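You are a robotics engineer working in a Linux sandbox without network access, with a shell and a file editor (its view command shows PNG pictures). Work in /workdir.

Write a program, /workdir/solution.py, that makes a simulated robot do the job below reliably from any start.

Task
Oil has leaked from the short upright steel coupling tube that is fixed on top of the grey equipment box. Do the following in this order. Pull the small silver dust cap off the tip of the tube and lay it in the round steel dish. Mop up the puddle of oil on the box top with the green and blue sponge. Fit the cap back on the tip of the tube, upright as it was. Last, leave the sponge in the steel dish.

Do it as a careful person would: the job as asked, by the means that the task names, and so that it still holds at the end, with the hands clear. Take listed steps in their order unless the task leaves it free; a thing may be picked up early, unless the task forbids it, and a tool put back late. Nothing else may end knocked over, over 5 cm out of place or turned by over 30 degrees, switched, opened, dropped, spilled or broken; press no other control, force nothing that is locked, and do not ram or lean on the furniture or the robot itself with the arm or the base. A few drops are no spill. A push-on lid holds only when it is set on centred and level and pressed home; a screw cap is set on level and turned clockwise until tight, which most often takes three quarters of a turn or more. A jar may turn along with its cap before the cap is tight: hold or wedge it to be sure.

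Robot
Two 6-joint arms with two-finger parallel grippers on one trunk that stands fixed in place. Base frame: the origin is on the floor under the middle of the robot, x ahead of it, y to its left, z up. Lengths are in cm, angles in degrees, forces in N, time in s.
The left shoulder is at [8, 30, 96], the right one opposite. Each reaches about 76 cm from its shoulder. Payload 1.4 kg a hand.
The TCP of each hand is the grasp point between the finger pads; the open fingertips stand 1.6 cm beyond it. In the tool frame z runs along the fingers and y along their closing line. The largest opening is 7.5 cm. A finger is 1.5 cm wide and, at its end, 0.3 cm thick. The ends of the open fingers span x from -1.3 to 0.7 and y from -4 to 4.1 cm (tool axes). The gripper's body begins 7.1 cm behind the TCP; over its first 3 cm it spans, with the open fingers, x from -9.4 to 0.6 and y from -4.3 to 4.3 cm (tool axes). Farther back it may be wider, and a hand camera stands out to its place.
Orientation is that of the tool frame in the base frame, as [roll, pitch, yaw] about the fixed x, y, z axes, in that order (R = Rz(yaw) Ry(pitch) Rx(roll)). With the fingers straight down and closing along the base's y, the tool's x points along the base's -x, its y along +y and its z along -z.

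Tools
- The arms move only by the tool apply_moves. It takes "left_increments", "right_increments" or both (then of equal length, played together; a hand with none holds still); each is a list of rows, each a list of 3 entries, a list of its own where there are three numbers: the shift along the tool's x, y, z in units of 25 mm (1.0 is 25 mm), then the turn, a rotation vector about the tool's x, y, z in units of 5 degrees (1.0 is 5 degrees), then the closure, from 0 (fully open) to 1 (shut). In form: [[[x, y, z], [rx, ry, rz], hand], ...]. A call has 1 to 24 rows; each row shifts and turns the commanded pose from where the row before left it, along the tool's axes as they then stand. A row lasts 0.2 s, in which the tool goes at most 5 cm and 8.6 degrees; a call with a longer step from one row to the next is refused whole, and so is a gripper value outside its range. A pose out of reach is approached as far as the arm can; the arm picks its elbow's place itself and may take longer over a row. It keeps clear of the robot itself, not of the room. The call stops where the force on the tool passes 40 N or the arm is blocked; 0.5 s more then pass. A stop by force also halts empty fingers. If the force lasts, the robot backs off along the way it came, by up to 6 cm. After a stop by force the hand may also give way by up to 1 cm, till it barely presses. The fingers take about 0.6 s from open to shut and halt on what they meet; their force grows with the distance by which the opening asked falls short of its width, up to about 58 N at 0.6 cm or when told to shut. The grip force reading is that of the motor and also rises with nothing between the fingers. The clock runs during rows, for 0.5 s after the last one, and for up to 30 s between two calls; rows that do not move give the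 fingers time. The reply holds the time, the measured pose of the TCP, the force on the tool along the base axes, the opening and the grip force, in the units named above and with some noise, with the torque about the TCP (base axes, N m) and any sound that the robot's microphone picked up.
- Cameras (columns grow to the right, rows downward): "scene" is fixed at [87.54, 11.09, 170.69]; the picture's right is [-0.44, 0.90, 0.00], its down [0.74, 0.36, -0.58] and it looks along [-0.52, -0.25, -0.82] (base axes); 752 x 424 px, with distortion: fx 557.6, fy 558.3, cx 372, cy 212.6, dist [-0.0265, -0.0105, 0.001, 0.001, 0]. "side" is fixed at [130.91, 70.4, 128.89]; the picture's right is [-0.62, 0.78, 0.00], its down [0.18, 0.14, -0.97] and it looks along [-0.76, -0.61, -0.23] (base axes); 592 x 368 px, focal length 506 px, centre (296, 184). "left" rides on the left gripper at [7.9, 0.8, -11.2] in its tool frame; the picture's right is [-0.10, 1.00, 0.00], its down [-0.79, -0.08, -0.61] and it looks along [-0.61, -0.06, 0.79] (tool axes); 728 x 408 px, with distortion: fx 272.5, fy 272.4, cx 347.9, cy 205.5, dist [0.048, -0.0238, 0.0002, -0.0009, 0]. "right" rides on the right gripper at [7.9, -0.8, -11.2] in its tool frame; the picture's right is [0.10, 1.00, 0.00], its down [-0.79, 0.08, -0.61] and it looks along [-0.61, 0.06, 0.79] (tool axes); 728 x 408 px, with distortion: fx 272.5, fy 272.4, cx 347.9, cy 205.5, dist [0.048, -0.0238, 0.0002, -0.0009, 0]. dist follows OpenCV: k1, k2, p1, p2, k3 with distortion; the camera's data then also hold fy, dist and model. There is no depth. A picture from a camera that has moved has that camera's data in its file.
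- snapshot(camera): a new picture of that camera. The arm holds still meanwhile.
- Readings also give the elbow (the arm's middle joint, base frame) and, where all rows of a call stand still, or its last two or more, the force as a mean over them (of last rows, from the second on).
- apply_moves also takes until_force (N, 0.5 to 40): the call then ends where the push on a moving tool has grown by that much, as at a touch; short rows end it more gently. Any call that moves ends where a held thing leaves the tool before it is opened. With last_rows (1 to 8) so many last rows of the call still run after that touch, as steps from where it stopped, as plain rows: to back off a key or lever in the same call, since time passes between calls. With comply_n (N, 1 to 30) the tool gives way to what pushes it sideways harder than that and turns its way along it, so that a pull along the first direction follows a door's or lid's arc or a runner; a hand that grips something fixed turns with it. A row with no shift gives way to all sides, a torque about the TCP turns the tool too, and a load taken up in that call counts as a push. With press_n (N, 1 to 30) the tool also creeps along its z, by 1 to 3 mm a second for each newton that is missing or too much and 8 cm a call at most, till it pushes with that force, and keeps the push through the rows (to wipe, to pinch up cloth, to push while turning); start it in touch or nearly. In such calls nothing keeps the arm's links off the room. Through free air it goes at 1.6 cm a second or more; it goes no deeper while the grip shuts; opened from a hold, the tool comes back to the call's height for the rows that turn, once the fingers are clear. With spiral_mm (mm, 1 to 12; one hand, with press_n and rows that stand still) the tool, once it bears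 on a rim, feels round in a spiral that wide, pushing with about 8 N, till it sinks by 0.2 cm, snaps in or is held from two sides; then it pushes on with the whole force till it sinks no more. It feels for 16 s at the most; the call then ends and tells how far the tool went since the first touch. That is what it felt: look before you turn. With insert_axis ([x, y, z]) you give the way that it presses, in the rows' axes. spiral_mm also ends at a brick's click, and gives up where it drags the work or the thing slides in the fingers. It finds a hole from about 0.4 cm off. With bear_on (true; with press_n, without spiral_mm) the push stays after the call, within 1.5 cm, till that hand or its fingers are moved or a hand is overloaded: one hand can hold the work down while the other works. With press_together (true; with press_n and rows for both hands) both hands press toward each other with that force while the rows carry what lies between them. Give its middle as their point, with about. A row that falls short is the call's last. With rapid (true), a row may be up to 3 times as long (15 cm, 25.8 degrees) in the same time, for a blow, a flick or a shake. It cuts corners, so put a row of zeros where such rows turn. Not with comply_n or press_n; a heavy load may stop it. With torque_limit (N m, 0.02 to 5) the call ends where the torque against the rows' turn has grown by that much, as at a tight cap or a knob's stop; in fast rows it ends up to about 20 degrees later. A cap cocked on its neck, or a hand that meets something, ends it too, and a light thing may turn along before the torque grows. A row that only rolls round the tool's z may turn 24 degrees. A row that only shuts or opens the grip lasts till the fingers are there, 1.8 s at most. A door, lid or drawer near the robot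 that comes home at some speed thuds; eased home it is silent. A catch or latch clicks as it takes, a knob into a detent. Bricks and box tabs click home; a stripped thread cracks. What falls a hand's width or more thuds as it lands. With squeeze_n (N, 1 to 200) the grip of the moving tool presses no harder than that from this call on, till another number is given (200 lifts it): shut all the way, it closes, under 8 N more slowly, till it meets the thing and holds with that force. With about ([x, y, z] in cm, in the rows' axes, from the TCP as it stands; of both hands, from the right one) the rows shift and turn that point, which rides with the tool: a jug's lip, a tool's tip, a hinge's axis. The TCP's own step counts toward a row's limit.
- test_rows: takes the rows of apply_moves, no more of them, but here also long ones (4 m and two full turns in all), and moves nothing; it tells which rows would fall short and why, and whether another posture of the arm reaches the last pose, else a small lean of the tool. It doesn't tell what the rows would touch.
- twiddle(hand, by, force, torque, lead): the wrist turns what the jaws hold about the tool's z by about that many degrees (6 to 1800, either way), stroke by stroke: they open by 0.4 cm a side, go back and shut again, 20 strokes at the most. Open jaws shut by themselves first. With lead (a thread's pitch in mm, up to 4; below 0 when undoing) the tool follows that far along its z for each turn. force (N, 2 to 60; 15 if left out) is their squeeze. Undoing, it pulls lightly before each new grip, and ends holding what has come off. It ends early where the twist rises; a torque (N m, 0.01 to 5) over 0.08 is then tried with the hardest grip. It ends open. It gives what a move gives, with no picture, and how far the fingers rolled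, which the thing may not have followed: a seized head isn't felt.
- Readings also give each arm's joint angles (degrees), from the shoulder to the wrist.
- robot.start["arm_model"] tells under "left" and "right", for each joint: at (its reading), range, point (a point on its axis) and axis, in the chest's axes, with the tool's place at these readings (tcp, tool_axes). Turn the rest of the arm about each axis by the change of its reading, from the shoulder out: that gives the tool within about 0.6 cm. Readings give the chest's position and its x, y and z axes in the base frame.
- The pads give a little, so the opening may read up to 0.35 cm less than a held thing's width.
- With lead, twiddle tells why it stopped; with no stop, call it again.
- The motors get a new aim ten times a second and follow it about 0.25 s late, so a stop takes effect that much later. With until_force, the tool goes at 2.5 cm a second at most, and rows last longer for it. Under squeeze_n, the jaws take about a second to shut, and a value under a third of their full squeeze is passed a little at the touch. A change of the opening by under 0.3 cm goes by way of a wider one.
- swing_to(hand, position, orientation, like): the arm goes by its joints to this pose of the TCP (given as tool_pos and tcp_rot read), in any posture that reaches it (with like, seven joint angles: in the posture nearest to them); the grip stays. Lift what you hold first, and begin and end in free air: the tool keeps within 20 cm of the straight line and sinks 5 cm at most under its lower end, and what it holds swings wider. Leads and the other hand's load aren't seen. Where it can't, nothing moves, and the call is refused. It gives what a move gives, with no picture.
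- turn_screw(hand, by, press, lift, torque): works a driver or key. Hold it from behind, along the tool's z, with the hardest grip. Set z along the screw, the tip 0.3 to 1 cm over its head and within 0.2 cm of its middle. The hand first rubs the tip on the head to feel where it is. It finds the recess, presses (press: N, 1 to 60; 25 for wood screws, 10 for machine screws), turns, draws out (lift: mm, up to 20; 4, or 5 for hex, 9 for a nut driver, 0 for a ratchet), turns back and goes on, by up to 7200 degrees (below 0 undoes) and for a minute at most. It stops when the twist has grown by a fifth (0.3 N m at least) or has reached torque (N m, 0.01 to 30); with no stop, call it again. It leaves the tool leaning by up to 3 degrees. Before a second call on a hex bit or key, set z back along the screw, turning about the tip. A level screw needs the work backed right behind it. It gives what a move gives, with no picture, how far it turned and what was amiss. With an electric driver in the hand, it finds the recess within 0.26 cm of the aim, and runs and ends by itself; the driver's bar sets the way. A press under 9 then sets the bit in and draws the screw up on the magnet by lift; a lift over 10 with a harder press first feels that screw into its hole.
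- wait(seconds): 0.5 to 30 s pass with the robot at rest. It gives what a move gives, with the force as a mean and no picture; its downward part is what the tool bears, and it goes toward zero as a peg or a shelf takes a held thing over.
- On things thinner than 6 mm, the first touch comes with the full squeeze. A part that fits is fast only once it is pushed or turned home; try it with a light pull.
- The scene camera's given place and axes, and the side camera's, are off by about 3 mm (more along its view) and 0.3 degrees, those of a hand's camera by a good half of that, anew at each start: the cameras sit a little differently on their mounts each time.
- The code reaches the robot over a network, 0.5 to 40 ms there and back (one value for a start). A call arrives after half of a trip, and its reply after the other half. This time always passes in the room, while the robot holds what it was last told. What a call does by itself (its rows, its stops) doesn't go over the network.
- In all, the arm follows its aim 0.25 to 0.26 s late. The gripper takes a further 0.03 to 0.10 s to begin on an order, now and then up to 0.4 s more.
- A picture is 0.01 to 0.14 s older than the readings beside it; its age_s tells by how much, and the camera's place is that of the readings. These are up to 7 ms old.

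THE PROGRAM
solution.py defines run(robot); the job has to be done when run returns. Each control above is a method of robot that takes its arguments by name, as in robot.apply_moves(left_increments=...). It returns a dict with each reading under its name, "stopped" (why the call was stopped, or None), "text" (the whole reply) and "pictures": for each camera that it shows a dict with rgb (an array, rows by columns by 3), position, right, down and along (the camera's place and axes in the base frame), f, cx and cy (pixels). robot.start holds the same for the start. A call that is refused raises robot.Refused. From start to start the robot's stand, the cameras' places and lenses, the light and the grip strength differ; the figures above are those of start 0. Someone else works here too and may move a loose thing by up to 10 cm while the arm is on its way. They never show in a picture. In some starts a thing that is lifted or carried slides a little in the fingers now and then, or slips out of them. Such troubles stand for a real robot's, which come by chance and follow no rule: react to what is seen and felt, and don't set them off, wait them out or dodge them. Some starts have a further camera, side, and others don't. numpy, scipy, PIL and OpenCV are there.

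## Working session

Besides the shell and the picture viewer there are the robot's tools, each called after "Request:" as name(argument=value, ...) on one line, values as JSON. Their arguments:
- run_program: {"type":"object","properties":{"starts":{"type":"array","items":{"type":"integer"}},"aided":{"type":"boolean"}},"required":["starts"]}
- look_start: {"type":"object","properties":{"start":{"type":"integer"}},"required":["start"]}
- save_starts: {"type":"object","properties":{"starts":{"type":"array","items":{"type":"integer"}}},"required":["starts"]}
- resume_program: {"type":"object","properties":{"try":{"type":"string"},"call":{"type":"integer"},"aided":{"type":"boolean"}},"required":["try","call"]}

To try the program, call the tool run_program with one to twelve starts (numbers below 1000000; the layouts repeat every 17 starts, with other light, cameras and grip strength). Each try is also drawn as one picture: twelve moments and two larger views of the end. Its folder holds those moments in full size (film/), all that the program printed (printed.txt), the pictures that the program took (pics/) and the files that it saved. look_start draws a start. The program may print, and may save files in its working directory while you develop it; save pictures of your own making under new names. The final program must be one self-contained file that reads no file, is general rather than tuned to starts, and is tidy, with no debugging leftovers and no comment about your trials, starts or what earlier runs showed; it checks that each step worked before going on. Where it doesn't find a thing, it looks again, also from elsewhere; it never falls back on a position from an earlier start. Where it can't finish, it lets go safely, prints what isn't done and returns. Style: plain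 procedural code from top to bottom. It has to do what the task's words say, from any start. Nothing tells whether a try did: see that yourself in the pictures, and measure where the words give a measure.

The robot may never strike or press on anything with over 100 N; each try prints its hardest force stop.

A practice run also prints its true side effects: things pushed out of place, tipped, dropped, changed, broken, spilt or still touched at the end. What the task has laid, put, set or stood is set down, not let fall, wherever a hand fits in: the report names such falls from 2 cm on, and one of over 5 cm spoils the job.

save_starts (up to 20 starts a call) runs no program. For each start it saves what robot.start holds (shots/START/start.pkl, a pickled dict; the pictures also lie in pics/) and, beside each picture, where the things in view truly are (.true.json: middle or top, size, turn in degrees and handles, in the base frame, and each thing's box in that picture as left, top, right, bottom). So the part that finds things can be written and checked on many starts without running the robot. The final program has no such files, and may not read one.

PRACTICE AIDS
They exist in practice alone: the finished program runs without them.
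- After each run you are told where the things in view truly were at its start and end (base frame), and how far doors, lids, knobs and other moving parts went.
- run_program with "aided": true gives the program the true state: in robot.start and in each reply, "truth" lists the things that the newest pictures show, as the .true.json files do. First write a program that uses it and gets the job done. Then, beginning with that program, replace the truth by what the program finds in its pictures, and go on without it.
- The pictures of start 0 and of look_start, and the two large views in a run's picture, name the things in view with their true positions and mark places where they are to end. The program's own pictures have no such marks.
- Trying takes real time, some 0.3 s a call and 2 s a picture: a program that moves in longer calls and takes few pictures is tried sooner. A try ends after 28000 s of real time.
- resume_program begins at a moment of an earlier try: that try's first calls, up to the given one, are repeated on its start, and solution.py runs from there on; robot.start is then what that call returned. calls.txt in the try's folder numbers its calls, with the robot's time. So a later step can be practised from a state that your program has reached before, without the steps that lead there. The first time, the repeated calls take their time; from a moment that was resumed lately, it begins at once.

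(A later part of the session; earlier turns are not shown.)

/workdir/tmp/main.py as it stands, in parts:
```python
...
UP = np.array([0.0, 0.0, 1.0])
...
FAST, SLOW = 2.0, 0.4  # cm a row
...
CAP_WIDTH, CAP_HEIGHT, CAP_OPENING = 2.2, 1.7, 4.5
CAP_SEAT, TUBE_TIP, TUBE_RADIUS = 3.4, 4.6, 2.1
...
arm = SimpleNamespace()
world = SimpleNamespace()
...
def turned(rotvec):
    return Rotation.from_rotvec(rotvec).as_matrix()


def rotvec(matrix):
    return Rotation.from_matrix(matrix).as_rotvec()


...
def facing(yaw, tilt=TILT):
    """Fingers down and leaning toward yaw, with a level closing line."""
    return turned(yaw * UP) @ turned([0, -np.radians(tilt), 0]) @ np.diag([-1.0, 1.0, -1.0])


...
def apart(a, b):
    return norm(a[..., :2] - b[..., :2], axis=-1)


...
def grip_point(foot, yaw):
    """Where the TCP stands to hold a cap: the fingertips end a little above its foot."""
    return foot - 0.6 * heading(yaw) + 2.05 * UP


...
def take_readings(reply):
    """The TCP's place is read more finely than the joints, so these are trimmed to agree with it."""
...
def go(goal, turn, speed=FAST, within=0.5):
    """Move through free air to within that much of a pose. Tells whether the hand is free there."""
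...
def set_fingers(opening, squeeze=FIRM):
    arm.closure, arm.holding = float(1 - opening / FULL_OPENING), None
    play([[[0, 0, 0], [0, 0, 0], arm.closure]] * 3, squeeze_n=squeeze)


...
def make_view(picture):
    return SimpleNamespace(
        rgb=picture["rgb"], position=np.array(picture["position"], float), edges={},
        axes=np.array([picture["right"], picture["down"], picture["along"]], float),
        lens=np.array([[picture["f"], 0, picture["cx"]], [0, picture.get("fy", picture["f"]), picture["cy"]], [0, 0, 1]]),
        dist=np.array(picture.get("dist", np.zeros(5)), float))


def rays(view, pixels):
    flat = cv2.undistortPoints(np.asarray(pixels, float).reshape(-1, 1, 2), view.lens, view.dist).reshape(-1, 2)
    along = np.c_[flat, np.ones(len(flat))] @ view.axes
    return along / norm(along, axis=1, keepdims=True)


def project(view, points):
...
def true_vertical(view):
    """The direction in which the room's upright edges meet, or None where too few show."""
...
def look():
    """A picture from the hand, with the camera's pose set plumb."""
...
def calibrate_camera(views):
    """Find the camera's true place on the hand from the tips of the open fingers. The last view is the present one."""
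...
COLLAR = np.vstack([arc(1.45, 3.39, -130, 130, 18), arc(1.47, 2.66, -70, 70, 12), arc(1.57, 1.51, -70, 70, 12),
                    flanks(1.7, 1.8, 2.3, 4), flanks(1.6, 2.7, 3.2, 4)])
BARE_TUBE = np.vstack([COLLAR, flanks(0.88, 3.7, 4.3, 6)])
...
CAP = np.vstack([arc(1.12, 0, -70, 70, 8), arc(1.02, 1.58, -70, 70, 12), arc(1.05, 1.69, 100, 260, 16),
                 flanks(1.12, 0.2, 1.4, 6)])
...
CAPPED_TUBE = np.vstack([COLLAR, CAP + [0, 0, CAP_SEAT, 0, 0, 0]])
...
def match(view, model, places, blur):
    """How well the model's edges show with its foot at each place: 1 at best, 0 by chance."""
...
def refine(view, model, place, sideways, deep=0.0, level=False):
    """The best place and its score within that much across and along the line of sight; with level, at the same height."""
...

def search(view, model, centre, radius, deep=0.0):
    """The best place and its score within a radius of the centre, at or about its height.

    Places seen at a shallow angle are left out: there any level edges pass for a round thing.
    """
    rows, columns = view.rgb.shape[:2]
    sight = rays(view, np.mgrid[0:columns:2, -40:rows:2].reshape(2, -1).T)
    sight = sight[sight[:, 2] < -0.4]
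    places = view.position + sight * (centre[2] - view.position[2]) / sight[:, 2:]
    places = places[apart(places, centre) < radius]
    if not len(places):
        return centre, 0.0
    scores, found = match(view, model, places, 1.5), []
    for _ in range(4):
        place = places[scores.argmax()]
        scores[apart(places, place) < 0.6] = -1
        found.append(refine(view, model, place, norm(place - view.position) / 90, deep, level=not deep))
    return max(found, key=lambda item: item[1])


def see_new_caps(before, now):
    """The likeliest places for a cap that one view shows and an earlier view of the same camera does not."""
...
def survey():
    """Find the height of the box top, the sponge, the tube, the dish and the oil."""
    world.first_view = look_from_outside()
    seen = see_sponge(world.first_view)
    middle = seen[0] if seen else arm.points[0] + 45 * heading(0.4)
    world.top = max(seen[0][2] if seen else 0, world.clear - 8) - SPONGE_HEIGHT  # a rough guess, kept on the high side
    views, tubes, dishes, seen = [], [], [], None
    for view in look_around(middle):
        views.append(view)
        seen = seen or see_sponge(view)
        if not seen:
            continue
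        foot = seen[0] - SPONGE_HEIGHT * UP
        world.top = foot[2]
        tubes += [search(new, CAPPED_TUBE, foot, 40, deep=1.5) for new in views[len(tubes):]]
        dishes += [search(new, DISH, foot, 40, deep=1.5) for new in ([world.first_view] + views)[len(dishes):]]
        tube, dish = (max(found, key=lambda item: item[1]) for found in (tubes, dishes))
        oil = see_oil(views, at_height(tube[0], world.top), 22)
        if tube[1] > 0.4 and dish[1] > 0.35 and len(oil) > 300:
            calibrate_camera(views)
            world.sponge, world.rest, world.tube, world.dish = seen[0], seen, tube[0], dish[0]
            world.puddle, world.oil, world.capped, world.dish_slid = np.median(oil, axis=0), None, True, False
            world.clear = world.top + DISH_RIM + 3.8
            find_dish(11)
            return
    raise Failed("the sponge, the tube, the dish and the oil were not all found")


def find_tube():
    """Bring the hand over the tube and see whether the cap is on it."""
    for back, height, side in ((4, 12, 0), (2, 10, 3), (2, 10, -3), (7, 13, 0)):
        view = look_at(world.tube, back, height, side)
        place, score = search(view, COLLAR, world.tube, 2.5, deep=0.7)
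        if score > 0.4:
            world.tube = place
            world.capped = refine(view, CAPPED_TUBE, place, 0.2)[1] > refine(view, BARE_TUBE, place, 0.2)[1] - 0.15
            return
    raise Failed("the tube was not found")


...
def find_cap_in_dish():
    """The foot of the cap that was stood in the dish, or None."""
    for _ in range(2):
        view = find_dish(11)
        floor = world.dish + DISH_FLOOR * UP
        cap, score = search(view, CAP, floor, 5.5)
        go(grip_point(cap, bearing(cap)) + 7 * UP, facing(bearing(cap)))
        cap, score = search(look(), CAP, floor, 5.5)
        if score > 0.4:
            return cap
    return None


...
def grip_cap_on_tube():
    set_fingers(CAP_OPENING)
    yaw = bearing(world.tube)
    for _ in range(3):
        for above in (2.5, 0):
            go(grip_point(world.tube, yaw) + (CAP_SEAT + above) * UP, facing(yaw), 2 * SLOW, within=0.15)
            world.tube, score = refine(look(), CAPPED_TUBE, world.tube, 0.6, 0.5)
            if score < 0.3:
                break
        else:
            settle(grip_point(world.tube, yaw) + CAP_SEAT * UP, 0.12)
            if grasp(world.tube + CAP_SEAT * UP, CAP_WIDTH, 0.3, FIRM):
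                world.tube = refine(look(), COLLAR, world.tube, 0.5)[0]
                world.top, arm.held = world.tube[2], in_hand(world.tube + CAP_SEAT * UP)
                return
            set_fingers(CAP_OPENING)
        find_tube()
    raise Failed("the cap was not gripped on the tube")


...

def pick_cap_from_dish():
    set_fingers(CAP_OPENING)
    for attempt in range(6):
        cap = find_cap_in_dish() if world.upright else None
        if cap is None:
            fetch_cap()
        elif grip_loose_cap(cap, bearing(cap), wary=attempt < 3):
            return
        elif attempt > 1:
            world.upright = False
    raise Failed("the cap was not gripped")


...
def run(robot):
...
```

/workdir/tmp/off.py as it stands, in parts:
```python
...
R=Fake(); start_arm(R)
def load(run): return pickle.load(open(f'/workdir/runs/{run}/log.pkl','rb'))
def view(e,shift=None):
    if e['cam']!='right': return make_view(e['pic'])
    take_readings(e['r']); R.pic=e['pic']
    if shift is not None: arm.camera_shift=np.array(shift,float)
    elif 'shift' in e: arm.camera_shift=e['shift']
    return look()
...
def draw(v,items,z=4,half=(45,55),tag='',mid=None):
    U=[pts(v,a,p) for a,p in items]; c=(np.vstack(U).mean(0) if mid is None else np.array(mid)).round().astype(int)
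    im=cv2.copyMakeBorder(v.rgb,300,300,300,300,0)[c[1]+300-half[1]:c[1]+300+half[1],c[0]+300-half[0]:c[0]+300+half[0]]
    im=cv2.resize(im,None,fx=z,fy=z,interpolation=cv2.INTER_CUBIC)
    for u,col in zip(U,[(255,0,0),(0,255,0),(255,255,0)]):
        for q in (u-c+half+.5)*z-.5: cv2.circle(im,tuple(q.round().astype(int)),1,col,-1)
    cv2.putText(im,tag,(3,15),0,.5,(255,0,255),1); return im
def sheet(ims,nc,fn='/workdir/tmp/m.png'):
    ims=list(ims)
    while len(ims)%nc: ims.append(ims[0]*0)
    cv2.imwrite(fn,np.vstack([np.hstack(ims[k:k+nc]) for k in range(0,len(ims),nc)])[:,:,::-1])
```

```bash
cd /workdir/tmp; cat > raw.py <<'E'
from off import *
import glob,json
from PIL import Image
_p=R.start['pictures']['right']; _A=np.array([_p['right'],_p['down'],_p['along']],float)
take_readings(R.start); CAMAX=_A@arm.turn; CAMPOS=arm.turn.T@(np.array(_p['position'])-arm.tcp)
def rawview(fn,shift=(0,0,0)):
    p=json.load(open(fn[:-3]+'json')); p['rgb']=np.array(Image.open(fn).convert('RGB'))
    if 'right.png' not in fn: return make_view(p)
    A=np.array([p['right'],p['down'],p['along']]); arm.turn=turned(rotvec(A.T@CAMAX)); arm.tcp=np.array(p['position'])-arm.turn@CAMPOS
    arm.camera_shift=np.array(shift,float); R.pic=p
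    return look()
E
cat > d13.py <<'E'
from raw import *
f=sorted(glob.glob('/workdir/runs/029_start77/pics/*_right.png'))[1:]
vs=[rawview(x) for x in f[:2]]; calibrate_camera(vs); sh=arm.camera_shift; print(sh)
ims=[]; tube=np.array([60,-26.5,86.3])
for k,x in enumerate(f[3:]):
    v=rawview(x,sh); up=true_vertical(make_view(R.pic))
    ft=x[-13:-10] in('019','026','036','047')
    if ft: tube,s=search(v,COLLAR,tube,2.5,deep=.7)
    else: tube,s=refine(v,CAPPED_TUBE,tube,.6,.5)
    b=search(v,CAPPED_TUBE,np.array([60,-26.5,86.2]),2.5,deep=1); c=search(v,COLLAR,np.array([60,-26.5,86.2]),2.5,deep=1)
    print(x[-13:-10],arm.tcp,'skew',np.degrees(rotvec(arm.skew)),up is None,'|',tube,round(s,2),'| best',b[0],round(b[1],2),'collar',c[0],round(c[1],2))
    ims.append(draw(v,[(CAPPED_TUBE,tube)],z=3,half=(55,80),tag=x[-13:-10]))
sheet(ims,5)
E
python d13.py
```

```text
[0.05 0.11 0.14]
019 [ 56.81 -25.98  97.84] skew [-2.35 -3.91  1.27] False | [ 58.93 -26.53  85.49] 0.48 | best [ 60.24 -26.45  85.93] 0.48 collar [ 59.24 -26.51  85.09] 0.49
023 [ 58.51 -26.56  93.23] skew [-2.58 -3.81  1.44] False | [ 58.75 -26.67  85.31] 0.28 | best [ 59.99 -26.57  85.92] 0.43 collar [ 59.9  -26.58  85.94] 0.5
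026 [ 55.84 -26.81  96.63] skew [-2.52 -3.94  1.48] False | [ 59.65 -26.26  86.22] 0.51 | best [ 59.77 -26.24  86.14] 0.49 collar [ 59.6  -26.27  86.28] 0.51
029 [ 58.48 -26.47  92.78] skew [-2.47 -3.92  1.44] False | [ 60.03 -26.26  85.94] 0.45 | best [ 60.02 -26.26  85.95] 0.45 collar [ 59.97 -26.26  85.94] 0.51
032 [ 59.18 -26.32  90.26] skew [-2.44 -3.9   1.41] False | [ 60.15 -26.26  85.88] 0.29 | best [ 60.14 -26.26  85.88] 0.29 collar [ 60.18 -26.26  85.79] 0.35
036 [ 55.6  -26.65  96.16] skew [-2.42 -3.88  1.41] False | [ 58.81 -26.27  85.11] 0.46 | best [ 59.92 -26.17  86.02] 0.47 collar [ 58.8  -26.26  85.12] 0.46
041 [ 58.6  -26.3   92.86] skew [-2.48 -3.79  1.45] False | [ 59.62 -26.28  84.87] 0.3 | best [ 60.07 -26.28  85.85] 0.48 collar [ 59.9  -26.3   85.99] 0.5
043 [ 59.22 -26.37  90.11] skew [-2.5  -4.    1.45] False | [ 59.75 -26.46  84.1 ] 0.22 | best [ 60.21 -26.39  85.78] 0.3 collar [ 60.17 -26.44  85.75] 0.35
047 [ 55.71 -26.71  96.03] skew [-2.41 -4.03  1.4 ] False | [ 59.21 -26.35  84.75] 0.49 | best [ 59.92 -26.26  86.06] 0.48 collar [ 59.69 -26.3   86.26] 0.48
```

View /workdir/tmp/m.png

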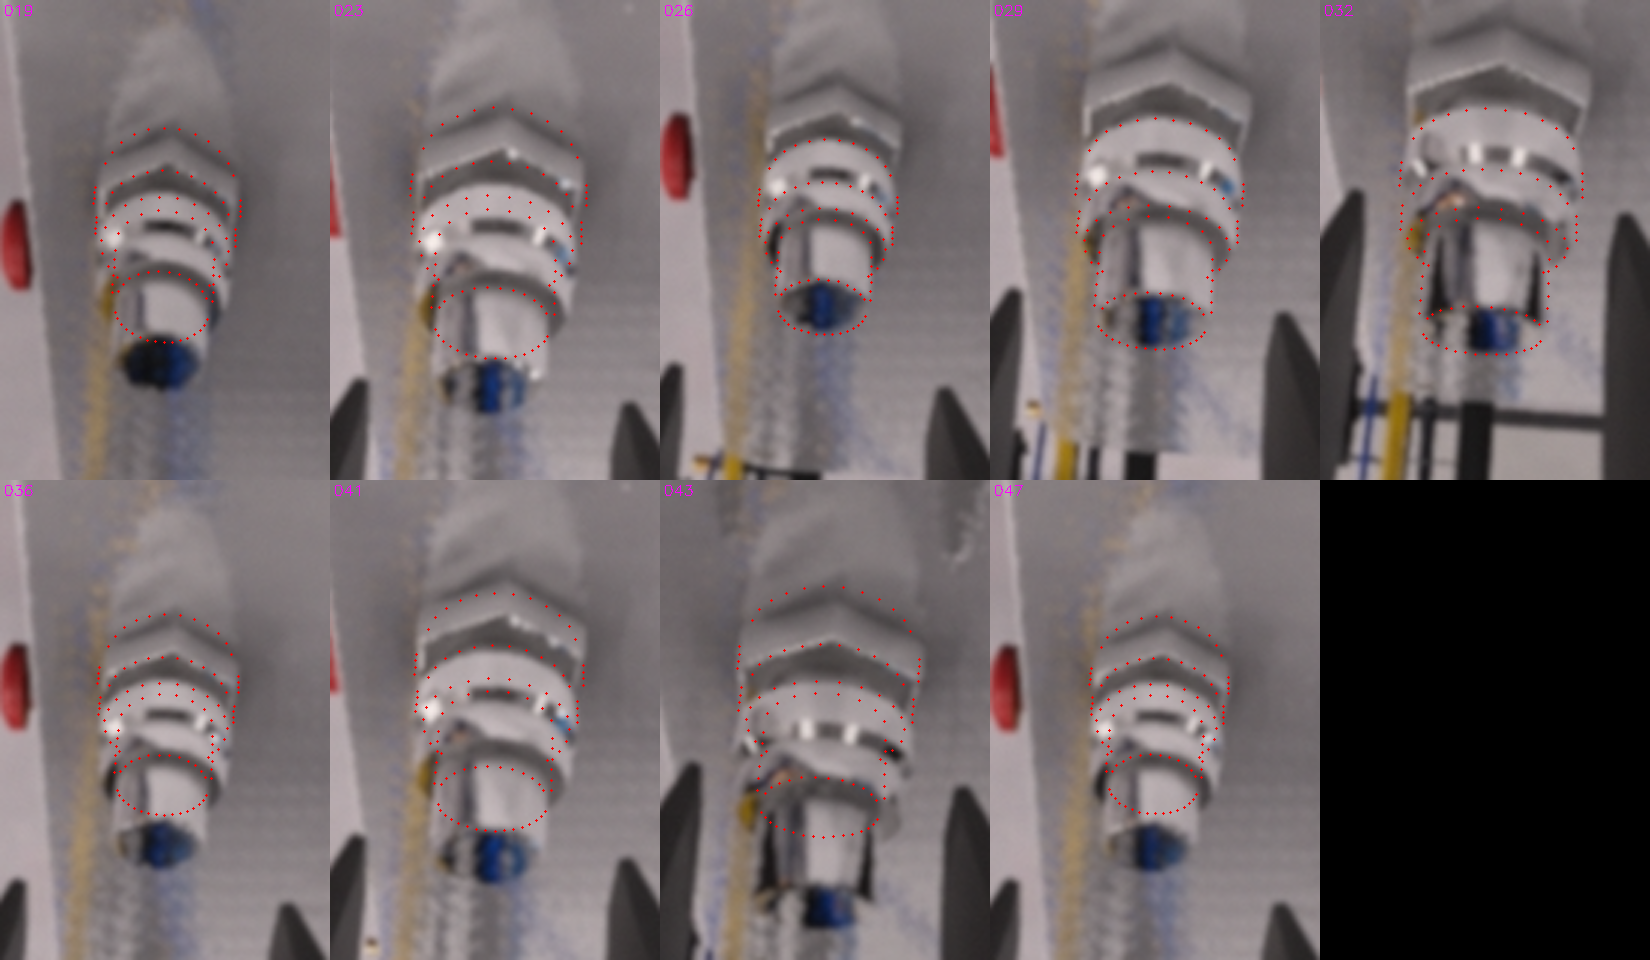

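```bash
cd /workdir/tmp; cat > d14.py <<'E'
from raw import *
from multiprocessing import Pool
import re
def home(run):
    # layout from the scene-independent truth in the run's report
    return LAY[run]
def stats(v):
    image = cv2.GaussianBlur(v.rgb.astype(np.float32), (0, 0), 0.7)
    gx, gy = cv2.Scharr(image, -1, 1, 0) / 32, cv2.Scharr(image, -1, 0, 1) / 32
    return np.percentile(np.sqrt((gx*gx+gy*gy).mean(2)),[50,90,98])
def false_best(v,model,t,c,radius,away,deep):
    rows, columns = v.rgb.shape[:2]
    sight = rays(v, np.mgrid[0:columns:2, -40:rows:2].reshape(2, -1).T); sight = sight[sight[:, 2] < -0.4]
    places = v.position + sight * (c[2] - v.position[2]) / sight[:, 2:]
    places = places[(apart(places, c) < radius)&(apart(places,t)>away)]
    x=match(v,model,places,1.5); best=0
    for _ in range(3):
        r=places[x.argmax()]; x[apart(places,r)<0.6]=-1
        q,s=refine(v,model,r,norm(r-v.position)/90,deep)
        if norm(project(v,q+3*UP)-project(v,t+3*UP))>4: best=max(best,s)
    return best
def one(run):
    f=sorted(glob.glob(run+'/pics/*_right.png'))[1:]
    vs=[rawview(x) for x in f[:2]]
    c=np.array([57.5,-24,86.6]); out=[]
    for v in vs:
        t,s=search(v,CAPPED_TUBE,c,5.5,deep=1.5)
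        out+=[s,false_best(v,CAPPED_TUBE,t,np.array([45,-8,t[2]]),40,1.5,1.5)]
    return run.split('/')[-1],stats(vs[1]),np.array(out),t
if __name__=='__main__':
    seen={}
    for r in sorted(glob.glob('/workdir/runs/02[0-9]_*')): seen[r.split('_start')[-1]]=r
    with Pool(2) as P: O=P.map(one,list(seen.values()))
    for o in sorted(O,key=lambda o:max(o[2][0],o[2][2])): print(*o)
E
time python d14.py
```

```text
029_start77 [ 1.04 11.3  27.33] [0.44 0.3  0.43 0.34] [ 59.84 -25.93  86.46]
026_start64 [ 1.05 10.21 26.  ] [0.43 0.28 0.46 0.35] [ 54.67 -21.72  87.21]
025_start22 [ 1.03 10.52 28.78] [0.47 0.29 0.4  0.28] [ 54.79 -22.28  86.38]
024_start45 [ 1.17 11.52 29.29] [0.47 0.29 0.39 0.29] [ 54.5  -21.82  87.39]
021_start6 [ 1.05 12.29 32.23] [0.44 0.3  0.48 0.35] [ 59.74 -26.91  86.69]
029_start75 [ 0.94 10.16 25.98] [0.46 0.31 0.48 0.34] [ 54.68 -26.28  86.98]
029_start70 [ 0.94 10.61 26.08] [0.48 0.36 0.43 0.3 ] [ 54.52 -21.61  87.6 ]
025_start34 [ 1.09 12.02 33.8 ] [0.49 0.3  0.34 0.26] [ 60.33 -26.37  86.81]
024_start52 [ 1.14 11.54 29.48] [0.48 0.33 0.5  0.38] [ 55.01 -26.4   86.73]
029_start67 [ 0.94  9.71 25.38] [0.48 0.33 0.5  0.33] [ 54.83 -21.28  86.81]
029_start69 [ 0.99 11.36 30.96] [0.46 0.31 0.5  0.32] [ 55.24 -26.46  86.49]
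026_start54 [ 1.09 11.05 27.51] [0.46 0.35 0.5  0.33] [ 59.51 -26.77  87.22]
022_start7 [ 1.   11.06 30.25] [0.5  0.35 0.5  0.35] [ 55.12 -26.19  86.75]
029_start74 [ 0.95  9.7  24.88] [0.49 0.33 0.5  0.38] [ 59.67 -26.8   86.62]
024_start47 [ 1.07 11.32 30.15] [0.5  0.31 0.44 0.32] [ 54.87 -21.21  86.92]
028_start63 [ 1.16 12.44 31.06] [0.47 0.33 0.5  0.37] [ 54.73 -21.45  87.2 ]
024_start51 [ 1.01 10.73 29.31] [0.5  0.34 0.51 0.36] [ 59.7  -26.34  87.32]
026_start55 [ 1.07 12.07 33.24] [0.51 0.36 0.5  0.4 ] [ 54.37 -27.3   86.99]
025_start41 [ 1.04 10.91 29.68] [0.49 0.34 0.51 0.36] [ 54.66 -25.88  87.38]
020_start14 [ 1.    9.7  25.35] [0.51 0.37 0.47 0.32] [ 54.42 -21.26  87.94]
022_start12 [ 1.16 10.95 28.47] [0.5  0.34 0.51 0.33] [ 54.65 -21.72  87.72]
023_start4 [ 0.96  9.94 26.77] [0.51 0.33 0.49 0.34] [ 54.91 -27.    86.65]
024_start44 [ 0.97 10.08 28.13] [0.51 0.3  0.51 0.33] [ 54.62 -27.16  86.98]
023_start1 [ 0.94 10.19 27.31] [0.46 0.31 0.51 0.36] [ 55.03 -26.37  86.68]
025_start3 [ 1.16 12.98 34.67] [0.52 0.37 0.52 0.4 ] [ 59.92 -26.9   86.64]
024_start53 [ 1.06 10.68 29.73] [0.52 0.33 0.48 0.31] [ 54.39 -21.6   87.52]
026_start56 [ 1.06 11.5  31.31] [0.52 0.36 0.51 0.39] [ 54.77 -22.08  86.66]
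025_start25 [ 1.12 11.85 32.38] [0.5  0.32 0.53 0.33] [ 54.83 -22.12  86.49]
023_start2 [ 1.06 10.63 26.23] [0.53 0.38 0.53 0.35] [ 54.75 -21.14  87.16]
025_start37 [ 1.18 12.42 31.79] [0.46 0.34 0.53 0.39] [ 59.24 -26.74  87.31]
026_start62 [ 1.03 10.42 25.01] [0.52 0.34 0.53 0.35] [ 54.45 -21.78  87.16]
026_start65 [ 1.12 11.04 27.13] [0.53 0.38 0.49 0.38] [ 54.83 -21.1   87.84]
029_start68 [ 1.05 11.61 32.67] [0.53 0.36 0.51 0.37] [ 60.4  -26.19  86.74]
028_start61 [ 1.    9.88 26.66] [0.53 0.36 0.5  0.34] [ 54.17 -27.34  87.39]
026_start58 [ 1.02 12.07 34.23] [0.51 0.32 0.54 0.4 ] [ 54.72 -26.08  87.07]
023_start9 [ 1.06 12.69 33.08] [0.51 0.33 0.54 0.4 ] [ 59.8  -25.99  86.4 ]
029_start76 [ 1.09 11.66 32.1 ] [0.51 0.35 0.54 0.37] [ 54.53 -22.13  86.43]
026_start57 [ 1.1  12.05 34.04] [0.48 0.31 0.54 0.4 ] [ 59.52 -26.63  86.81]
024_start48 [ 0.95 10.11 26.74] [0.54 0.36 0.54 0.38] [ 54.59 -21.25  87.87]
020_start10 [ 1.13 12.4  33.74] [0.53 0.35 0.54 0.35] [ 54.43 -27.41  87.39]
020_start8 [ 1.1  11.58 27.66] [0.55 0.38 0.53 0.35] [ 54.94 -21.8   86.53]
026_start59 [ 1.07 11.26 29.46] [0.55 0.4  0.48 0.39] [ 54.84 -21.85  86.42]
020_start11 [ 1.   11.15 29.62] [0.55 0.35 0.53 0.36] [ 54.6  -21.98  87.35]
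028_start60 [ 1.16 13.26 35.94] [0.51 0.31 0.55 0.37] [ 60.23 -25.97  86.36]
029_start73 [ 1.2  12.18 31.52] [0.54 0.33 0.55 0.38] [ 54.7  -22.29  86.24]
024_start49 [ 1.22 12.84 35.37] [0.56 0.4  0.53 0.37] [ 54.22 -21.96  87.75]
024_start46 [ 1.06 10.75 28.26] [0.56 0.35 0.55 0.37] [ 54.57 -21.49  87.48]
025_start29 [ 1.09 11.73 31.74] [0.56 0.4  0.54 0.38] [ 54.77 -21.5   87.64]
023_start5 [ 1.1  12.21 32.33] [0.57 0.33 0.56 0.37] [ 55.16 -22.23  86.21]
029_start72 [ 1.04 10.91 29.38] [0.57 0.34 0.54 0.38] [ 54.52 -26.97  86.5 ]
025_start20 [ 1.13 12.81 36.6 ] [0.57 0.34 0.56 0.36] [ 59.57 -27.22  87.02]
024_start50 [ 1.12 12.02 32.87] [0.48 0.3  0.58 0.37] [ 54.9  -21.85  86.48]
029_start71 [ 1.13 12.5  35.12] [0.58 0.37 0.52 0.39] [ 59.59 -27.09  87.26]
021_start13 [ 1.15 12.75 33.65] [0.58 0.4  0.58 0.37] [ 54.85 -21.28  87.08]
029_start66 [ 1.14 12.32 33.7 ] [0.59 0.39 0.59 0.39] [ 54.51 -21.61  87.9 ]
real	0m36.692s
user	1m8.855s
sys	0m2.768s
```

```bash
cd /workdir/tmp; cat > d15.py <<'E'
from raw import *
from multiprocessing import Pool
def judge(v,c):
    p,s=search(v,COLLAR,c,2.5,deep=.7)
    a,b=search(v,CAPPED_TUBE,c,2.5,deep=.7),search(v,BARE_TUBE,c,2.5,deep=.7)
    return p,s,a,b,refine(v,BARE_TUBE,a[0],.2)[1],refine(v,CAPPED_TUBE,b[0],.2)[1]
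def one(run):
    out=[]
    try: L=load(run)
    except Exception: return out
    home=None
    for i,e in enumerate(L):
        caps=[o for o in e['truth'] or [] if 'dust cap' in o['name']]
        if home is None and caps: home=np.array(caps[0]['centre'])
        if not e['tag'].startswith('find_tube') or 'tube' not in e['world']: continue
        on=bool(caps) and norm(np.array(caps[0]['centre'])-home)<0.8
        try: v=view(e)
        except Exception: continue
        out.append((run,i,on,home,*judge(v,e['world']['tube'])))
    return out
if __name__=='__main__':
    runs=[r.split('/')[-1] for r in sorted(glob.glob('/workdir/runs/0[123][0-9]_*')) if r.split('/')[-1]>'012']
    with Pool(2) as P: O=sum(P.map(one,runs),[])
    for n in ('019','026','036','047'):
        v=rawview(f'/workdir/runs/029_start77/pics/{n}_right.png',(.05,.11,.14))
        O.append(('029_77',n,True,np.array([60,-26.5,90.9]),*judge(v,np.array([59.8,-26,86.3]))))
    pickle.dump(O,open('d15.pkl','wb'))
E
time python d15.py; python - <<'E'
import pickle,numpy as np
from numpy.linalg import norm
np.set_printoptions(precision=2,suppress=True,linewidth=220)
O=pickle.load(open('/workdir/tmp/d15.pkl','rb'))
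def err(p,h):
    d=p-(h-[0,0,4.3]); s=np.array([.66,0,-.75]); return round(float(norm(d-(d@s)*s)),2)
for on in (True,False):
    S=[o for o in O if o[2]==on]; print(on,len(S))
    A=np.array([[o[5],o[6][1],o[7][1],o[6][1]-o[7][1],o[6][1]-o[8],o[9]-o[7][1]] for o in S])
    print('collar capped bare diff diff@capped diff@bare'); print(np.percentile(A,[0,5,50,95,100],axis=0))
    for o in S:
        d=[round(float(norm(np.cross(x-y,[.66,0,-.75]))),2) for x,y in ((o[4],o[6][0]),(o[4],o[7][0]))]
        if max(d)>.4 and on or not on: print(o[0],o[1],'errs',err(o[4],o[3]),err(o[6][0],o[3]),err(o[7][0],o[3]),np.array([o[5],o[6][1],o[7][1],o[8],o[9]]))
E
```

```text
True 175
collar capped bare diff diff@capped diff@bare
[[ 0.45  0.36  0.42 -0.08 -0.02 -0.11]
 [ 0.52  0.5   0.46 -0.    0.   -0.02]
 [ 0.57  0.54  0.51  0.04  0.04  0.02]
 [ 0.62  0.58  0.55  0.06  0.07  0.05]
 [ 0.65  0.63  0.58  0.08  0.08  0.07]]
017_start2 74 errs 0.45 0.48 0.7 [0.55 0.52 0.47 0.47 0.46]
020_start14 37 errs 0.9 0.94 1.18 [0.54 0.53 0.48 0.47 0.46]
020_start8 41 errs 0.32 0.21 0.11 [0.56 0.52 0.49 0.49 0.47]
021_start9 87 errs 0.74 1.25 0.74 [0.5  0.36 0.43 0.35 0.32]
029_77 019 errs 1.54 0.27 0.31 [0.48 0.48 0.42 0.41 0.47]
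False 85
collar capped bare diff diff@capped diff@bare
[[ 0.08  0.05  0.07 -0.27 -0.27 -0.28]
 [ 0.16  0.13  0.13 -0.26 -0.25 -0.27]
 [ 0.6   0.39  0.63 -0.24 -0.16 -0.25]
 [ 0.64  0.42  0.67 -0.02  0.   -0.06]
 [ 0.66  0.44  0.69  0.02  0.04 -0.01]]
013_start21 7 errs 0.19 0.22 0.2 [0.6  0.44 0.62 0.52 0.42]
013_start21 8 errs 0.33 0.29 0.33 [0.61 0.42 0.63 0.62 0.41]
014_start35 10 errs 0.06 0.04 0.05 [0.55 0.35 0.58 0.57 0.35]
017_start0 24 errs 0.45 0.47 0.46 [0.62 0.39 0.65 0.62 0.38]
017_start1 9 errs 0.08 0.07 0.07 [0.61 0.38 0.64 0.64 0.38]
017_start1 10 errs 0.09 0.2 0.09 [0.6  0.38 0.63 0.56 0.39]
017_start1 70 errs 0.1 0.1 0.1 [0.6  0.38 0.63 0.63 0.38]
017_start1 71 errs 0.17 0.2 0.16 [0.62 0.41 0.64 0.64 0.4 ]
017_start2 24 errs 0.46 0.49 0.43 [0.58 0.39 0.6  0.53 0.36]
017_start2 54 errs 0.42 0.45 0.43 [0.55 0.38 0.58 0.54 0.34]
017_start3 24 errs 0.64 0.67 0.63 [0.65 0.43 0.68 0.56 0.41]
017_start4 24 errs 0.3 0.09 0.29 [0.59 0.37 0.62 0.52 0.37]
017_start5 17 errs 1.57 1.63 1.58 [0.14 0.07 0.11 0.09 0.06]
017_start5 18 errs 1.46 2.13 1.44 [0.28 0.19 0.25 0.16 0.16]
017_start5 19 errs 1.17 1.56 2.07 [0.16 0.12 0.13 0.12 0.09]
017_start5 20 errs 1.99 2.29 2.02 [0.08 0.05 0.07 0.01 0.06]
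017_start6 9 errs 0.16 0.09 0.14 [0.61 0.39 0.63 0.61 0.38]
017_start6 10 errs 0.14 0.1 0.14 [0.64 0.41 0.66 0.65 0.4 ]
017_start7 17 errs 1.47 2.91 1.47 [0.1  0.05 0.08 0.02 0.03]
017_start7 18 errs 0.86 1.52 0.89 [0.24 0.19 0.2  0.19 0.14]
017_start7 19 errs 1.82 1.84 1.13 [0.18 0.15 0.14 0.13 0.08]
017_start7 20 errs 2.42 2.59 2.43 [0.09 0.06 0.08 0.08 0.06]
018_start1 9 errs 0.07 0.07 0.07 [0.62 0.4  0.64 0.63 0.4 ]
018_start1 10 errs 0.07 0.24 0.08 [0.61 0.38 0.64 0.55 0.38]
018_start5 28 errs 0.27 0.23 0.26 [0.63 0.42 0.66 0.64 0.41]
018_start6 9 errs 0.09 0.06 0.09 [0.62 0.41 0.64 0.63 0.4 ]
018_start6 10 errs 0.13 0.11 0.13 [0.63 0.4  0.65 0.65 0.4 ]
018_start7 24 errs 0.25 0.28 0.25 [0.6  0.39 0.63 0.6  0.39]
019_start1 9 errs 0.06 0.05 0.07 [0.6  0.4  0.63 0.63 0.4 ]
019_start1 10 errs 0.08 0.08 0.08 [0.63 0.4  0.66 0.65 0.4 ]
019_start5 28 errs 0.28 0.16 0.28 [0.6  0.39 0.63 0.52 0.37]
019_start6 9 errs 0.15 0.11 0.14 [0.61 0.39 0.64 0.63 0.38]
019_start6 10 errs 0.11 0.09 0.13 [0.61 0.39 0.64 0.63 0.39]
019_start7 24 errs 0.27 0.26 0.27 [0.63 0.4  0.66 0.66 0.4 ]
020_start1 9 errs 0.04 0.19 0.05 [0.6  0.38 0.63 0.54 0.39]
020_start1 10 errs 0.12 0.23 0.12 [0.61 0.39 0.64 0.52 0.38]
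020_start10 29 errs 0.44 0.44 0.44 [0.61 0.37 0.63 0.62 0.37]
020_start11 34 errs 0.4 0.39 0.4 [0.59 0.36 0.61 0.6  0.36]
020_start12 9 errs 0.64 0.78 0.65 [0.59 0.4  0.61 0.48 0.38]
020_start12 10 errs 0.67 0.28 0.65 [0.56 0.38 0.59 0.39 0.36]
020_start13 9 errs 0.28 0.25 0.28 [0.63 0.41 0.66 0.66 0.41]
020_start13 10 errs 0.32 0.29 0.31 [0.63 0.4  0.66 0.65 0.39]
020_start8 24 errs 0.32 0.04 0.32 [0.57 0.4  0.6  0.49 0.36]
020_start9 9 errs 0.21 0.3 0.21 [0.61 0.42 0.64 0.54 0.4 ]
020_start9 10 errs 0.27 0.23 0.28 [0.61 0.4  0.64 0.57 0.39]
021_start1 9 errs 0.04 0.19 0.04 [0.63 0.39 0.65 0.55 0.38]
021_start1 10 errs 0.08 0.08 0.09 [0.61 0.39 0.64 0.63 0.39]
021_start12 9 errs 0.69 0.81 0.69 [0.59 0.37 0.61 0.47 0.38]
021_start12 10 errs 0.64 0.74 0.64 [0.57 0.37 0.59 0.52 0.36]
021_start12 19 errs 0.57 0.66 0.57 [0.57 0.41 0.6  0.53 0.39]
021_start12 20 errs 0.65 0.82 0.67 [0.59 0.4  0.61 0.57 0.39]
021_start13 9 errs 0.26 0.38 0.26 [0.64 0.4  0.66 0.55 0.4 ]
021_start13 10 errs 0.32 0.34 0.32 [0.62 0.41 0.65 0.57 0.39]
021_start6 9 errs 0.14 0.14 0.14 [0.61 0.37 0.63 0.62 0.38]
021_start6 10 errs 0.15 0.16 0.15 [0.59 0.4  0.63 0.5  0.38]
021_start9 9 errs 0.19 0.08 0.18 [0.61 0.41 0.65 0.53 0.38]
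021_start9 10 errs 0.19 0.3 0.19 [0.6  0.41 0.63 0.57 0.39]
022_start1 9 errs 0.04 0.21 0.05 [0.6  0.39 0.63 0.52 0.38]
022_start1 10 errs 0.09 0.07 0.09 [0.59 0.39 0.63 0.61 0.38]
022_start12 9 errs 0.7 0.8 0.7 [0.57 0.39 0.6  0.5  0.37]
022_start12 10 errs 0.64 0.64 0.64 [0.59 0.39 0.61 0.61 0.38]
022_start7 24 errs 0.26 0.38 0.27 [0.58 0.37 0.61 0.52 0.35]
022_start9 9 errs 0.2 0.12 0.2 [0.62 0.39 0.65 0.53 0.38]
022_start9 10 errs 0.19 0.08 0.19 [0.62 0.4  0.65 0.52 0.38]
023_start1 9 errs 0.09 0.2 0.09 [0.6  0.37 0.62 0.52 0.36]
023_start1 10 errs 0.13 0.1 0.13 [0.59 0.38 0.63 0.62 0.38]
023_start2 9 errs 0.36 0.47 0.35 [0.57 0.39 0.6  0.55 0.37]
023_start2 10 errs 0.42 0.48 0.41 [0.55 0.39 0.59 0.53 0.35]
023_start3 9 errs 0.64 0.6 0.63 [0.64 0.41 0.67 0.65 0.4 ]
023_start3 10 errs 0.67 0.65 0.68 [0.65 0.43 0.68 0.66 0.42]
023_start4 9 errs 0.26 0.23 0.25 [0.61 0.38 0.64 0.63 0.37]
023_start4 10 errs 0.27 0.31 0.27 [0.6  0.4  0.62 0.53 0.36]
023_start5 9 errs 0.26 0.17 0.26 [0.62 0.39 0.64 0.52 0.39]
023_start5 10 errs 0.24 0.21 0.26 [0.62 0.4  0.65 0.63 0.39]
023_start9 9 errs 0.19 0.25 0.19 [0.6  0.4  0.63 0.54 0.39]
023_start9 10 errs 0.21 0.23 0.21 [0.59 0.4  0.62 0.61 0.4 ]
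025_start20 24 errs 0.62 0.61 0.62 [0.66 0.42 0.69 0.69 0.42]
025_start25 9 errs 0.28 0.24 0.28 [0.64 0.4  0.66 0.64 0.39]
025_start25 10 errs 0.28 0.22 0.28 [0.64 0.42 0.67 0.65 0.42]
025_start29 9 errs 0.67 0.81 0.67 [0.64 0.4  0.67 0.54 0.4 ]
025_start29 10 errs 0.68 0.82 0.68 [0.62 0.41 0.65 0.52 0.39]
025_start3 24 errs 0.71 0.75 0.71 [0.65 0.43 0.67 0.53 0.41]
025_start34 24 errs 0.43 0.43 0.43 [0.62 0.39 0.65 0.64 0.39]
025_start41 9 errs 0.26 0.35 0.24 [0.58 0.38 0.61 0.51 0.36]
025_start41 10 errs 0.27 0.36 0.27 [0.58 0.37 0.61 0.53 0.36]
real	0m46.085s
user	1m20.446s
sys	0m3.200s
```

```bash
cd /workdir/tmp; python - <<'E'
s=open('main.py').read()
def rep(a,b):
    global s
    assert s.count(a)==1,(s.count(a),a)
    s=s.replace(a,b)
rep('''        place, score = search(view, COLLAR, world.tube, 2.5, deep=0.7)
        if score > 0.4:
            world.tube = place
            world.capped = refine(view, CAPPED_TUBE, place, 0.2)[1] > refine(view, BARE_TUBE, place, 0.2)[1] - 0.15
            return
''','''        capped, bare = (search(view, model, world.tube, 2.5, deep=0.7) for model in (CAPPED_TUBE, BARE_TUBE))
        place, score = best_of([capped, bare])
        if score > 0.35:
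            world.tube, world.capped = place, capped[1] > bare[1] - 0.14
            return
''')
rep('''def search(view, model, centre''','''def best_of(found):
    """Of several places with their scores, the best."""
    return max(found, key=lambda item: item[1])


def search(view, model, centre''')
rep('''    return max(found, key=lambda item: item[1])


def see_new_caps''','''    return best_of(found)


def see_new_caps''')
rep('''        tube, dish = (max(found, key=lambda item: item[1]) for found in (tubes, dishes))
''','''        tube, dish = best_of(tubes), best_of(dishes)
''')
rep("if tube[1] > 0.4 and dish[1] > 0.35 and len(oil) > 300:","if min(tube[1], dish[1]) > 0.48 - 0.03 * len(views) and len(oil) > 300:")
rep('''        for above in (2.5, 0):
            go(grip_point(world.tube, yaw) + (CAP_SEAT + above) * UP, facing(yaw), 2 * SLOW, within=0.15)
            world.tube, score = refine(look(), CAPPED_TUBE, world.tube, 0.6, 0.5)
            if score < 0.3:
                break
''','''        for above, needed in ((2.5, 0.3), (0, 0.2)):
            go(grip_point(world.tube, yaw) + (CAP_SEAT + above) * UP, facing(yaw), 2 * SLOW, within=0.15)
            place, score = refine(look(), CAPPED_TUBE, world.tube, 0.6, 0.5)
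            if score < needed:
                break
            world.tube = place
''')
open('main.py','w').write(s)
E
python -c "import main"; awk 'length>125' main.py
cd ../runs/029_start74/pics; python - <<'E'
import cv2,numpy as np,json,glob
f=sorted(glob.glob('*_right.png'))[1:]
print(len(f)); ims=[]
for k in f[18:42]:
    i=cv2.imread(k)[:260,150:550].copy(); cv2.putText(i,k[:3],(5,20),0,.7,(255,0,255),2); ims.append(cv2.resize(i,None,fx=.66,fy=.66,interpolation=cv2.INTER_AREA))
while len(ims)%6: ims.append(ims[0]*0)
cv2.imwrite('/workdir/tmp/m.png',np.vstack([np.hstack(ims[i:i+6]) for i in range(0,len(ims),6)]))
E
```

```text
45
```

View /workdir/tmp/m.png

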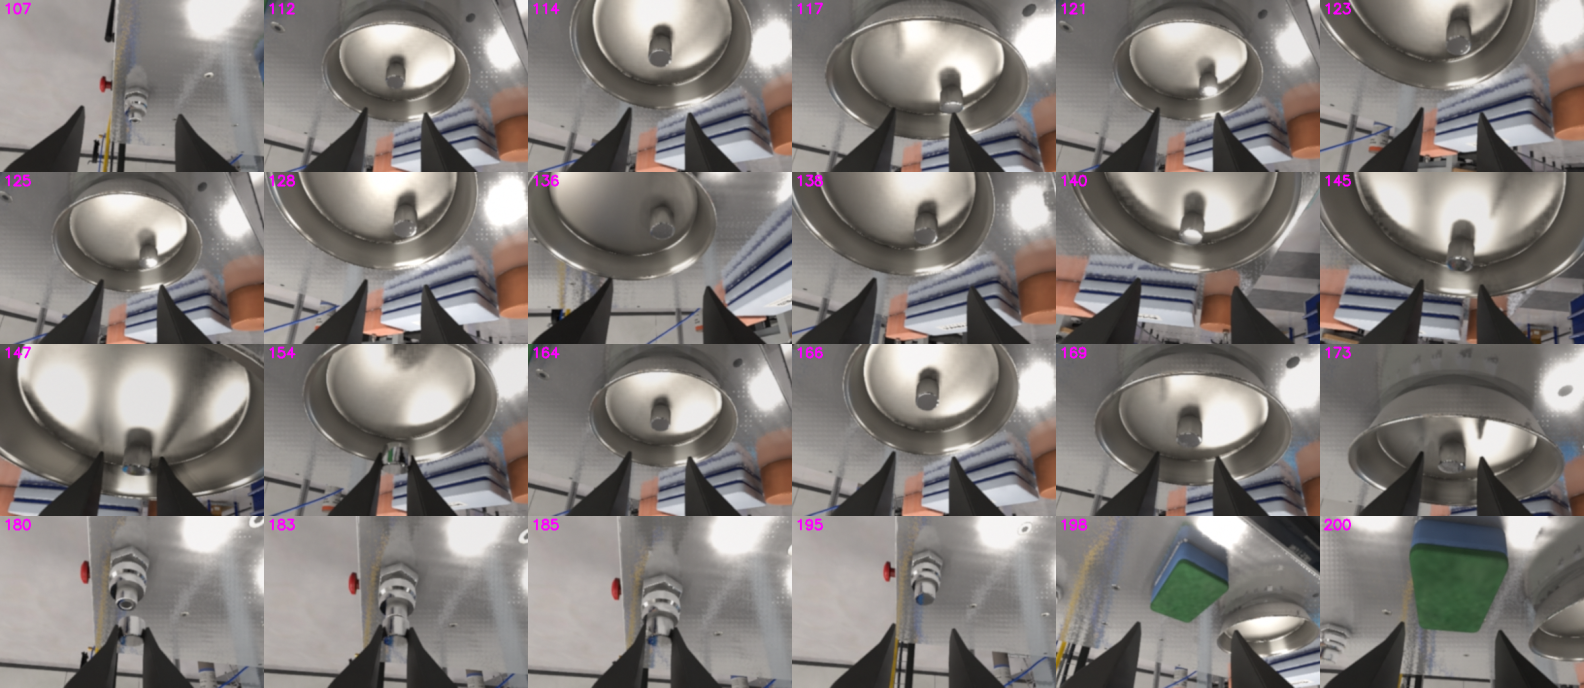

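```bash
cd /workdir; python - <<'E'
import re,glob,collections,numpy as np
D=collections.defaultdict(list)
for run in sorted(glob.glob('runs/0[123][0-9]_*')):
    name=run.split('/')[-1]
    if name<'012': continue
    try: L=open(run+'/trace.txt').read().split('\n')
    except: continue
    tag=None;k=0;cap=None
    for l in L:
        m=re.search(r'cap\[(.*?)\]/(\d+)',l)
        if m: cap=(np.array(m[1].split(','),float),int(m[2]))
        m=re.match(r' +shot \d+ \w+ (\w*)',l)
        if m: k=k+1 if m[1]==tag else 0; tag=m[1]
        m=re.match(r" +(search|refine|track) \['(\w+)'\] -> \(\[(.*?)\], ([\d.-]+)\)",l)
        if m:
            p=np.array(m[3].split(),float)
            extra=''
            if m[2]=='CAP' and cap:
                extra='true' if np.linalg.norm(p[:2]-cap[0][:2])<1.5 and cap[1]<10 else 'tilted' if np.linalg.norm(p[:2]-cap[0][:2])<1.5 else 'false'
            D[tag,m[2],k%2 if tag in('grip_cap_on_tube','grip_loose_cap') else '',extra].append((float(m[4]),name))
for key,v in sorted(D.items(),key=str):
    s=np.array([x[0] for x in v])
    print(key,len(v),np.percentile(s,[0,2,10,50,90,100]).round(2),min(v)[1])
E
```

```text
('find_cap', 'CAP', '', 'false') 3 [0.2  0.2  0.2  0.2  0.21 0.21] 013_start21
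('find_cap', 'CAP', '', 'true') 35 [0.41 0.42 0.49 0.56 0.6  0.62] 014_start37
('find_cap_in_dish', 'CAP', '', 'tilted') 1 [0.65 0.65 0.65 0.65 0.65 0.65] 025_start20
('find_cap_in_dish', 'CAP', '', 'true') 60 [0.36 0.36 0.45 0.55 0.6  0.64] 030_start77
('find_dish', 'CAP', '', 'false') 13 [0.25 0.25 0.25 0.38 0.43 0.43] 013_start21
('find_dish', 'CAP', '', 'tilted') 1 [0.5 0.5 0.5 0.5 0.5 0.5] 025_start20
('find_dish', 'CAP', '', 'true') 85 [0.35 0.36 0.37 0.42 0.51 0.6 ] 030_start77
('find_dish', 'DISH', '', '') 153 [0.17 0.24 0.28 0.52 0.57 0.6 ] 021_start9
('find_loose_cap', 'CAP', '', 'false') 41 [0.06 0.08 0.09 0.23 0.64 0.65] 022_start1
('find_loose_cap', 'CAP', '', 'tilted') 137 [0.11 0.13 0.26 0.48 0.57 0.68] 017_start1
('find_loose_cap', 'CAP', '', 'true') 149 [0.06 0.16 0.29 0.41 0.48 0.71] 021_start9
('find_tube', 'BARE_TUBE', '', '') 248 [0.43 0.46 0.48 0.53 0.64 0.69] 021_start9
('find_tube', 'CAPPED_TUBE', '', '') 248 [0.32 0.36 0.38 0.52 0.56 0.62] 021_start9
('find_tube', 'COLLAR', '', '') 256 [0.08 0.19 0.54 0.59 0.62 0.66] 017_start5
('grip_cap_on_tube', 'CAPPED_TUBE', 0, '') 94 [0.48 0.5  0.52 0.54 0.57 0.6 ] 030_start77
('grip_cap_on_tube', 'CAPPED_TUBE', 1, '') 94 [0.38 0.42 0.44 0.47 0.5  0.53] 030_start77
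('grip_cap_on_tube', 'COLLAR', 0, '') 94 [0.48 0.49 0.51 0.55 0.59 0.63] 013_start23
('grip_loose_cap', 'CAP', 0, 'false') 20 [0.06 0.06 0.07 0.21 0.34 0.37] 020_start13
('grip_loose_cap', 'CAP', 0, 'tilted') 40 [0.2  0.22 0.32 0.46 0.53 0.66] 025_start20
('grip_loose_cap', 'CAP', 0, 'true') 102 [0.21 0.26 0.34 0.41 0.56 0.61] 023_start4
('grip_loose_cap', 'CAP', 1, 'false') 30 [0.02 0.03 0.07 0.19 0.35 0.5 ] 022_start1
('grip_loose_cap', 'CAP', 1, 'tilted') 40 [0.12 0.13 0.21 0.37 0.44 0.5 ] 022_start9
('grip_loose_cap', 'CAP', 1, 'true') 91 [0.09 0.18 0.26 0.43 0.49 0.52] 021_start9
('lay_cap_in_dish', 'CAP', '', 'false') 2 [0.53 0.53 0.53 0.55 0.57 0.57] 013_start31
('lay_cap_in_dish', 'CAP', '', 'true') 71 [0.3  0.31 0.34 0.43 0.51 0.57] 014_start35
('pick_cap_up', 'CAP', '', 'false') 4 [0.23 0.23 0.23 0.24 0.26 0.27] 013_start24
('pick_cap_up', 'CAP', '', 'true') 62 [0.31 0.31 0.34 0.46 0.54 0.61] 014_start35
('pull_cap_off', 'HELD_CAP', '', '') 88 [0.29 0.32 0.4  0.46 0.52 0.57] 016_start8
('set_cap_on_tube', 'BARE_TUBE', '', '') 299 [0.58 0.6  0.62 0.65 0.68 0.71] 014_start43
('set_cap_on_tube', 'COLLAR', '', '') 107 [0.49 0.51 0.53 0.59 0.65 0.67] 023_start4
('set_cap_on_tube', 'HELD_CAP', '', '') 183 [0.28 0.29 0.34 0.46 0.54 0.61] 013_start25
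('set_down_in_dish', 'DISH', '', '') 185 [0.24 0.27 0.31 0.45 0.53 0.56] 021_start9
('survey', 'CAPPED_TUBE', '', '') 179 [0.26 0.34 0.46 0.52 0.56 0.6 ] 027_start63
('survey', 'DISH', '', '') 184 [0.29 0.41 0.45 0.52 0.59 0.67] 027_start63
```

```bash
cd /workdir; python - <<'E'
import re,glob,pickle,numpy as np
np.set_printoptions(precision=1,suppress=True)
for run in sorted(glob.glob('runs/0[123][0-9]_*')):
    name=run.split('/')[-1]
    if name<'012': continue
    try: L=open(run+'/trace.txt').read().split('\n'); C=pickle.load(open(run+'/calls.pkl','rb'))
    except: continue
    T={};last={}
    for c in C:
        last=dict(last); last.update({o['name']:(np.array(o['centre']),o.get('tilt')) for o in c['r'].get('truth') or [] if 'centre' in o}); T[c['n']]=last
    n=0;heads=[];blocked=0
    for i,l in enumerate(L):
        m=re.match(r' +#(\d+)',l)
        if m: n=int(m[1])
        if l.startswith('== '): heads.append(l[3:]); n0=n; blocked=0
        if 'BLOCKED' in l: blocked+=1
        if ('grasp' in l or 'BLOCKED' in l) and heads and heads[-1] in('grip_loose_cap','find_dish','find_cap_in_dish','pick_cap_up') and 'fetch_cap' not in heads[-4:] and 'find_loose_cap' not in heads[-3:]:
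            t=T[n0]; off=t['coupling dust cap'][0]-t['steel parts dish'][0]
            if np.linalg.norm(off[:2])>2: print(name,n,'off',off[:2],l.strip(),'dish moved',(T[n]['steel parts dish'][0]-t['steel parts dish'][0])[:2])
E
```

```text
013_start24 102 off [-2.5 -1.3] grasp [] -> True dish moved [0. 0.]
013_start31 108 off [ 3.  -0.8] grasp [] -> True dish moved [0. 0.]
014_start37 102 off [-0.5  3.1] grasp [] -> True dish moved [0. 0.]
014_start40 101 off [-1.   2.7] grasp [] -> True dish moved [0. 0.]
017_start4 95 off [-0.2 -3. ] grasp [] -> True dish moved [0. 0.]
```

```bash
cd /workdir/tmp; python - <<'E'
s=open('main.py').read()
def rep(a,b):
    global s
    assert s.count(a)==1,(s.count(a),a)
    s=s.replace(a,b)
rep('''        cap, score = search(look(), CAP, floor, 5.5)
        if score > 0.4:
''','''        cap, score = search(look(), CAP, floor, 5.5)
        if score > 0.33:
''')
rep('''def pick_cap_from_dish():
    set_fingers(CAP_OPENING)
    for attempt in range(6):
        cap = find_cap_in_dish() if world.upright else None
        if cap is None:
''','''def pick_cap_from_dish():
    """Grip the cap as the tube needs it. If it is astray, or too near the wall for that, stand it in the middle first."""
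    set_fingers(CAP_OPENING)
    for attempt in range(6):
        cap = find_cap_in_dish() if world.upright else None
        if cap is None or apart(cap, world.dish) > 3.5:
''')
open('main.py','w').write(s)
E
python -c "import main"; awk 'length>125' main.py; cd ..; cp tmp/main.py tmp/main_v10.py; cp tmp/main.py solution.py
```

```text
(no output)
```

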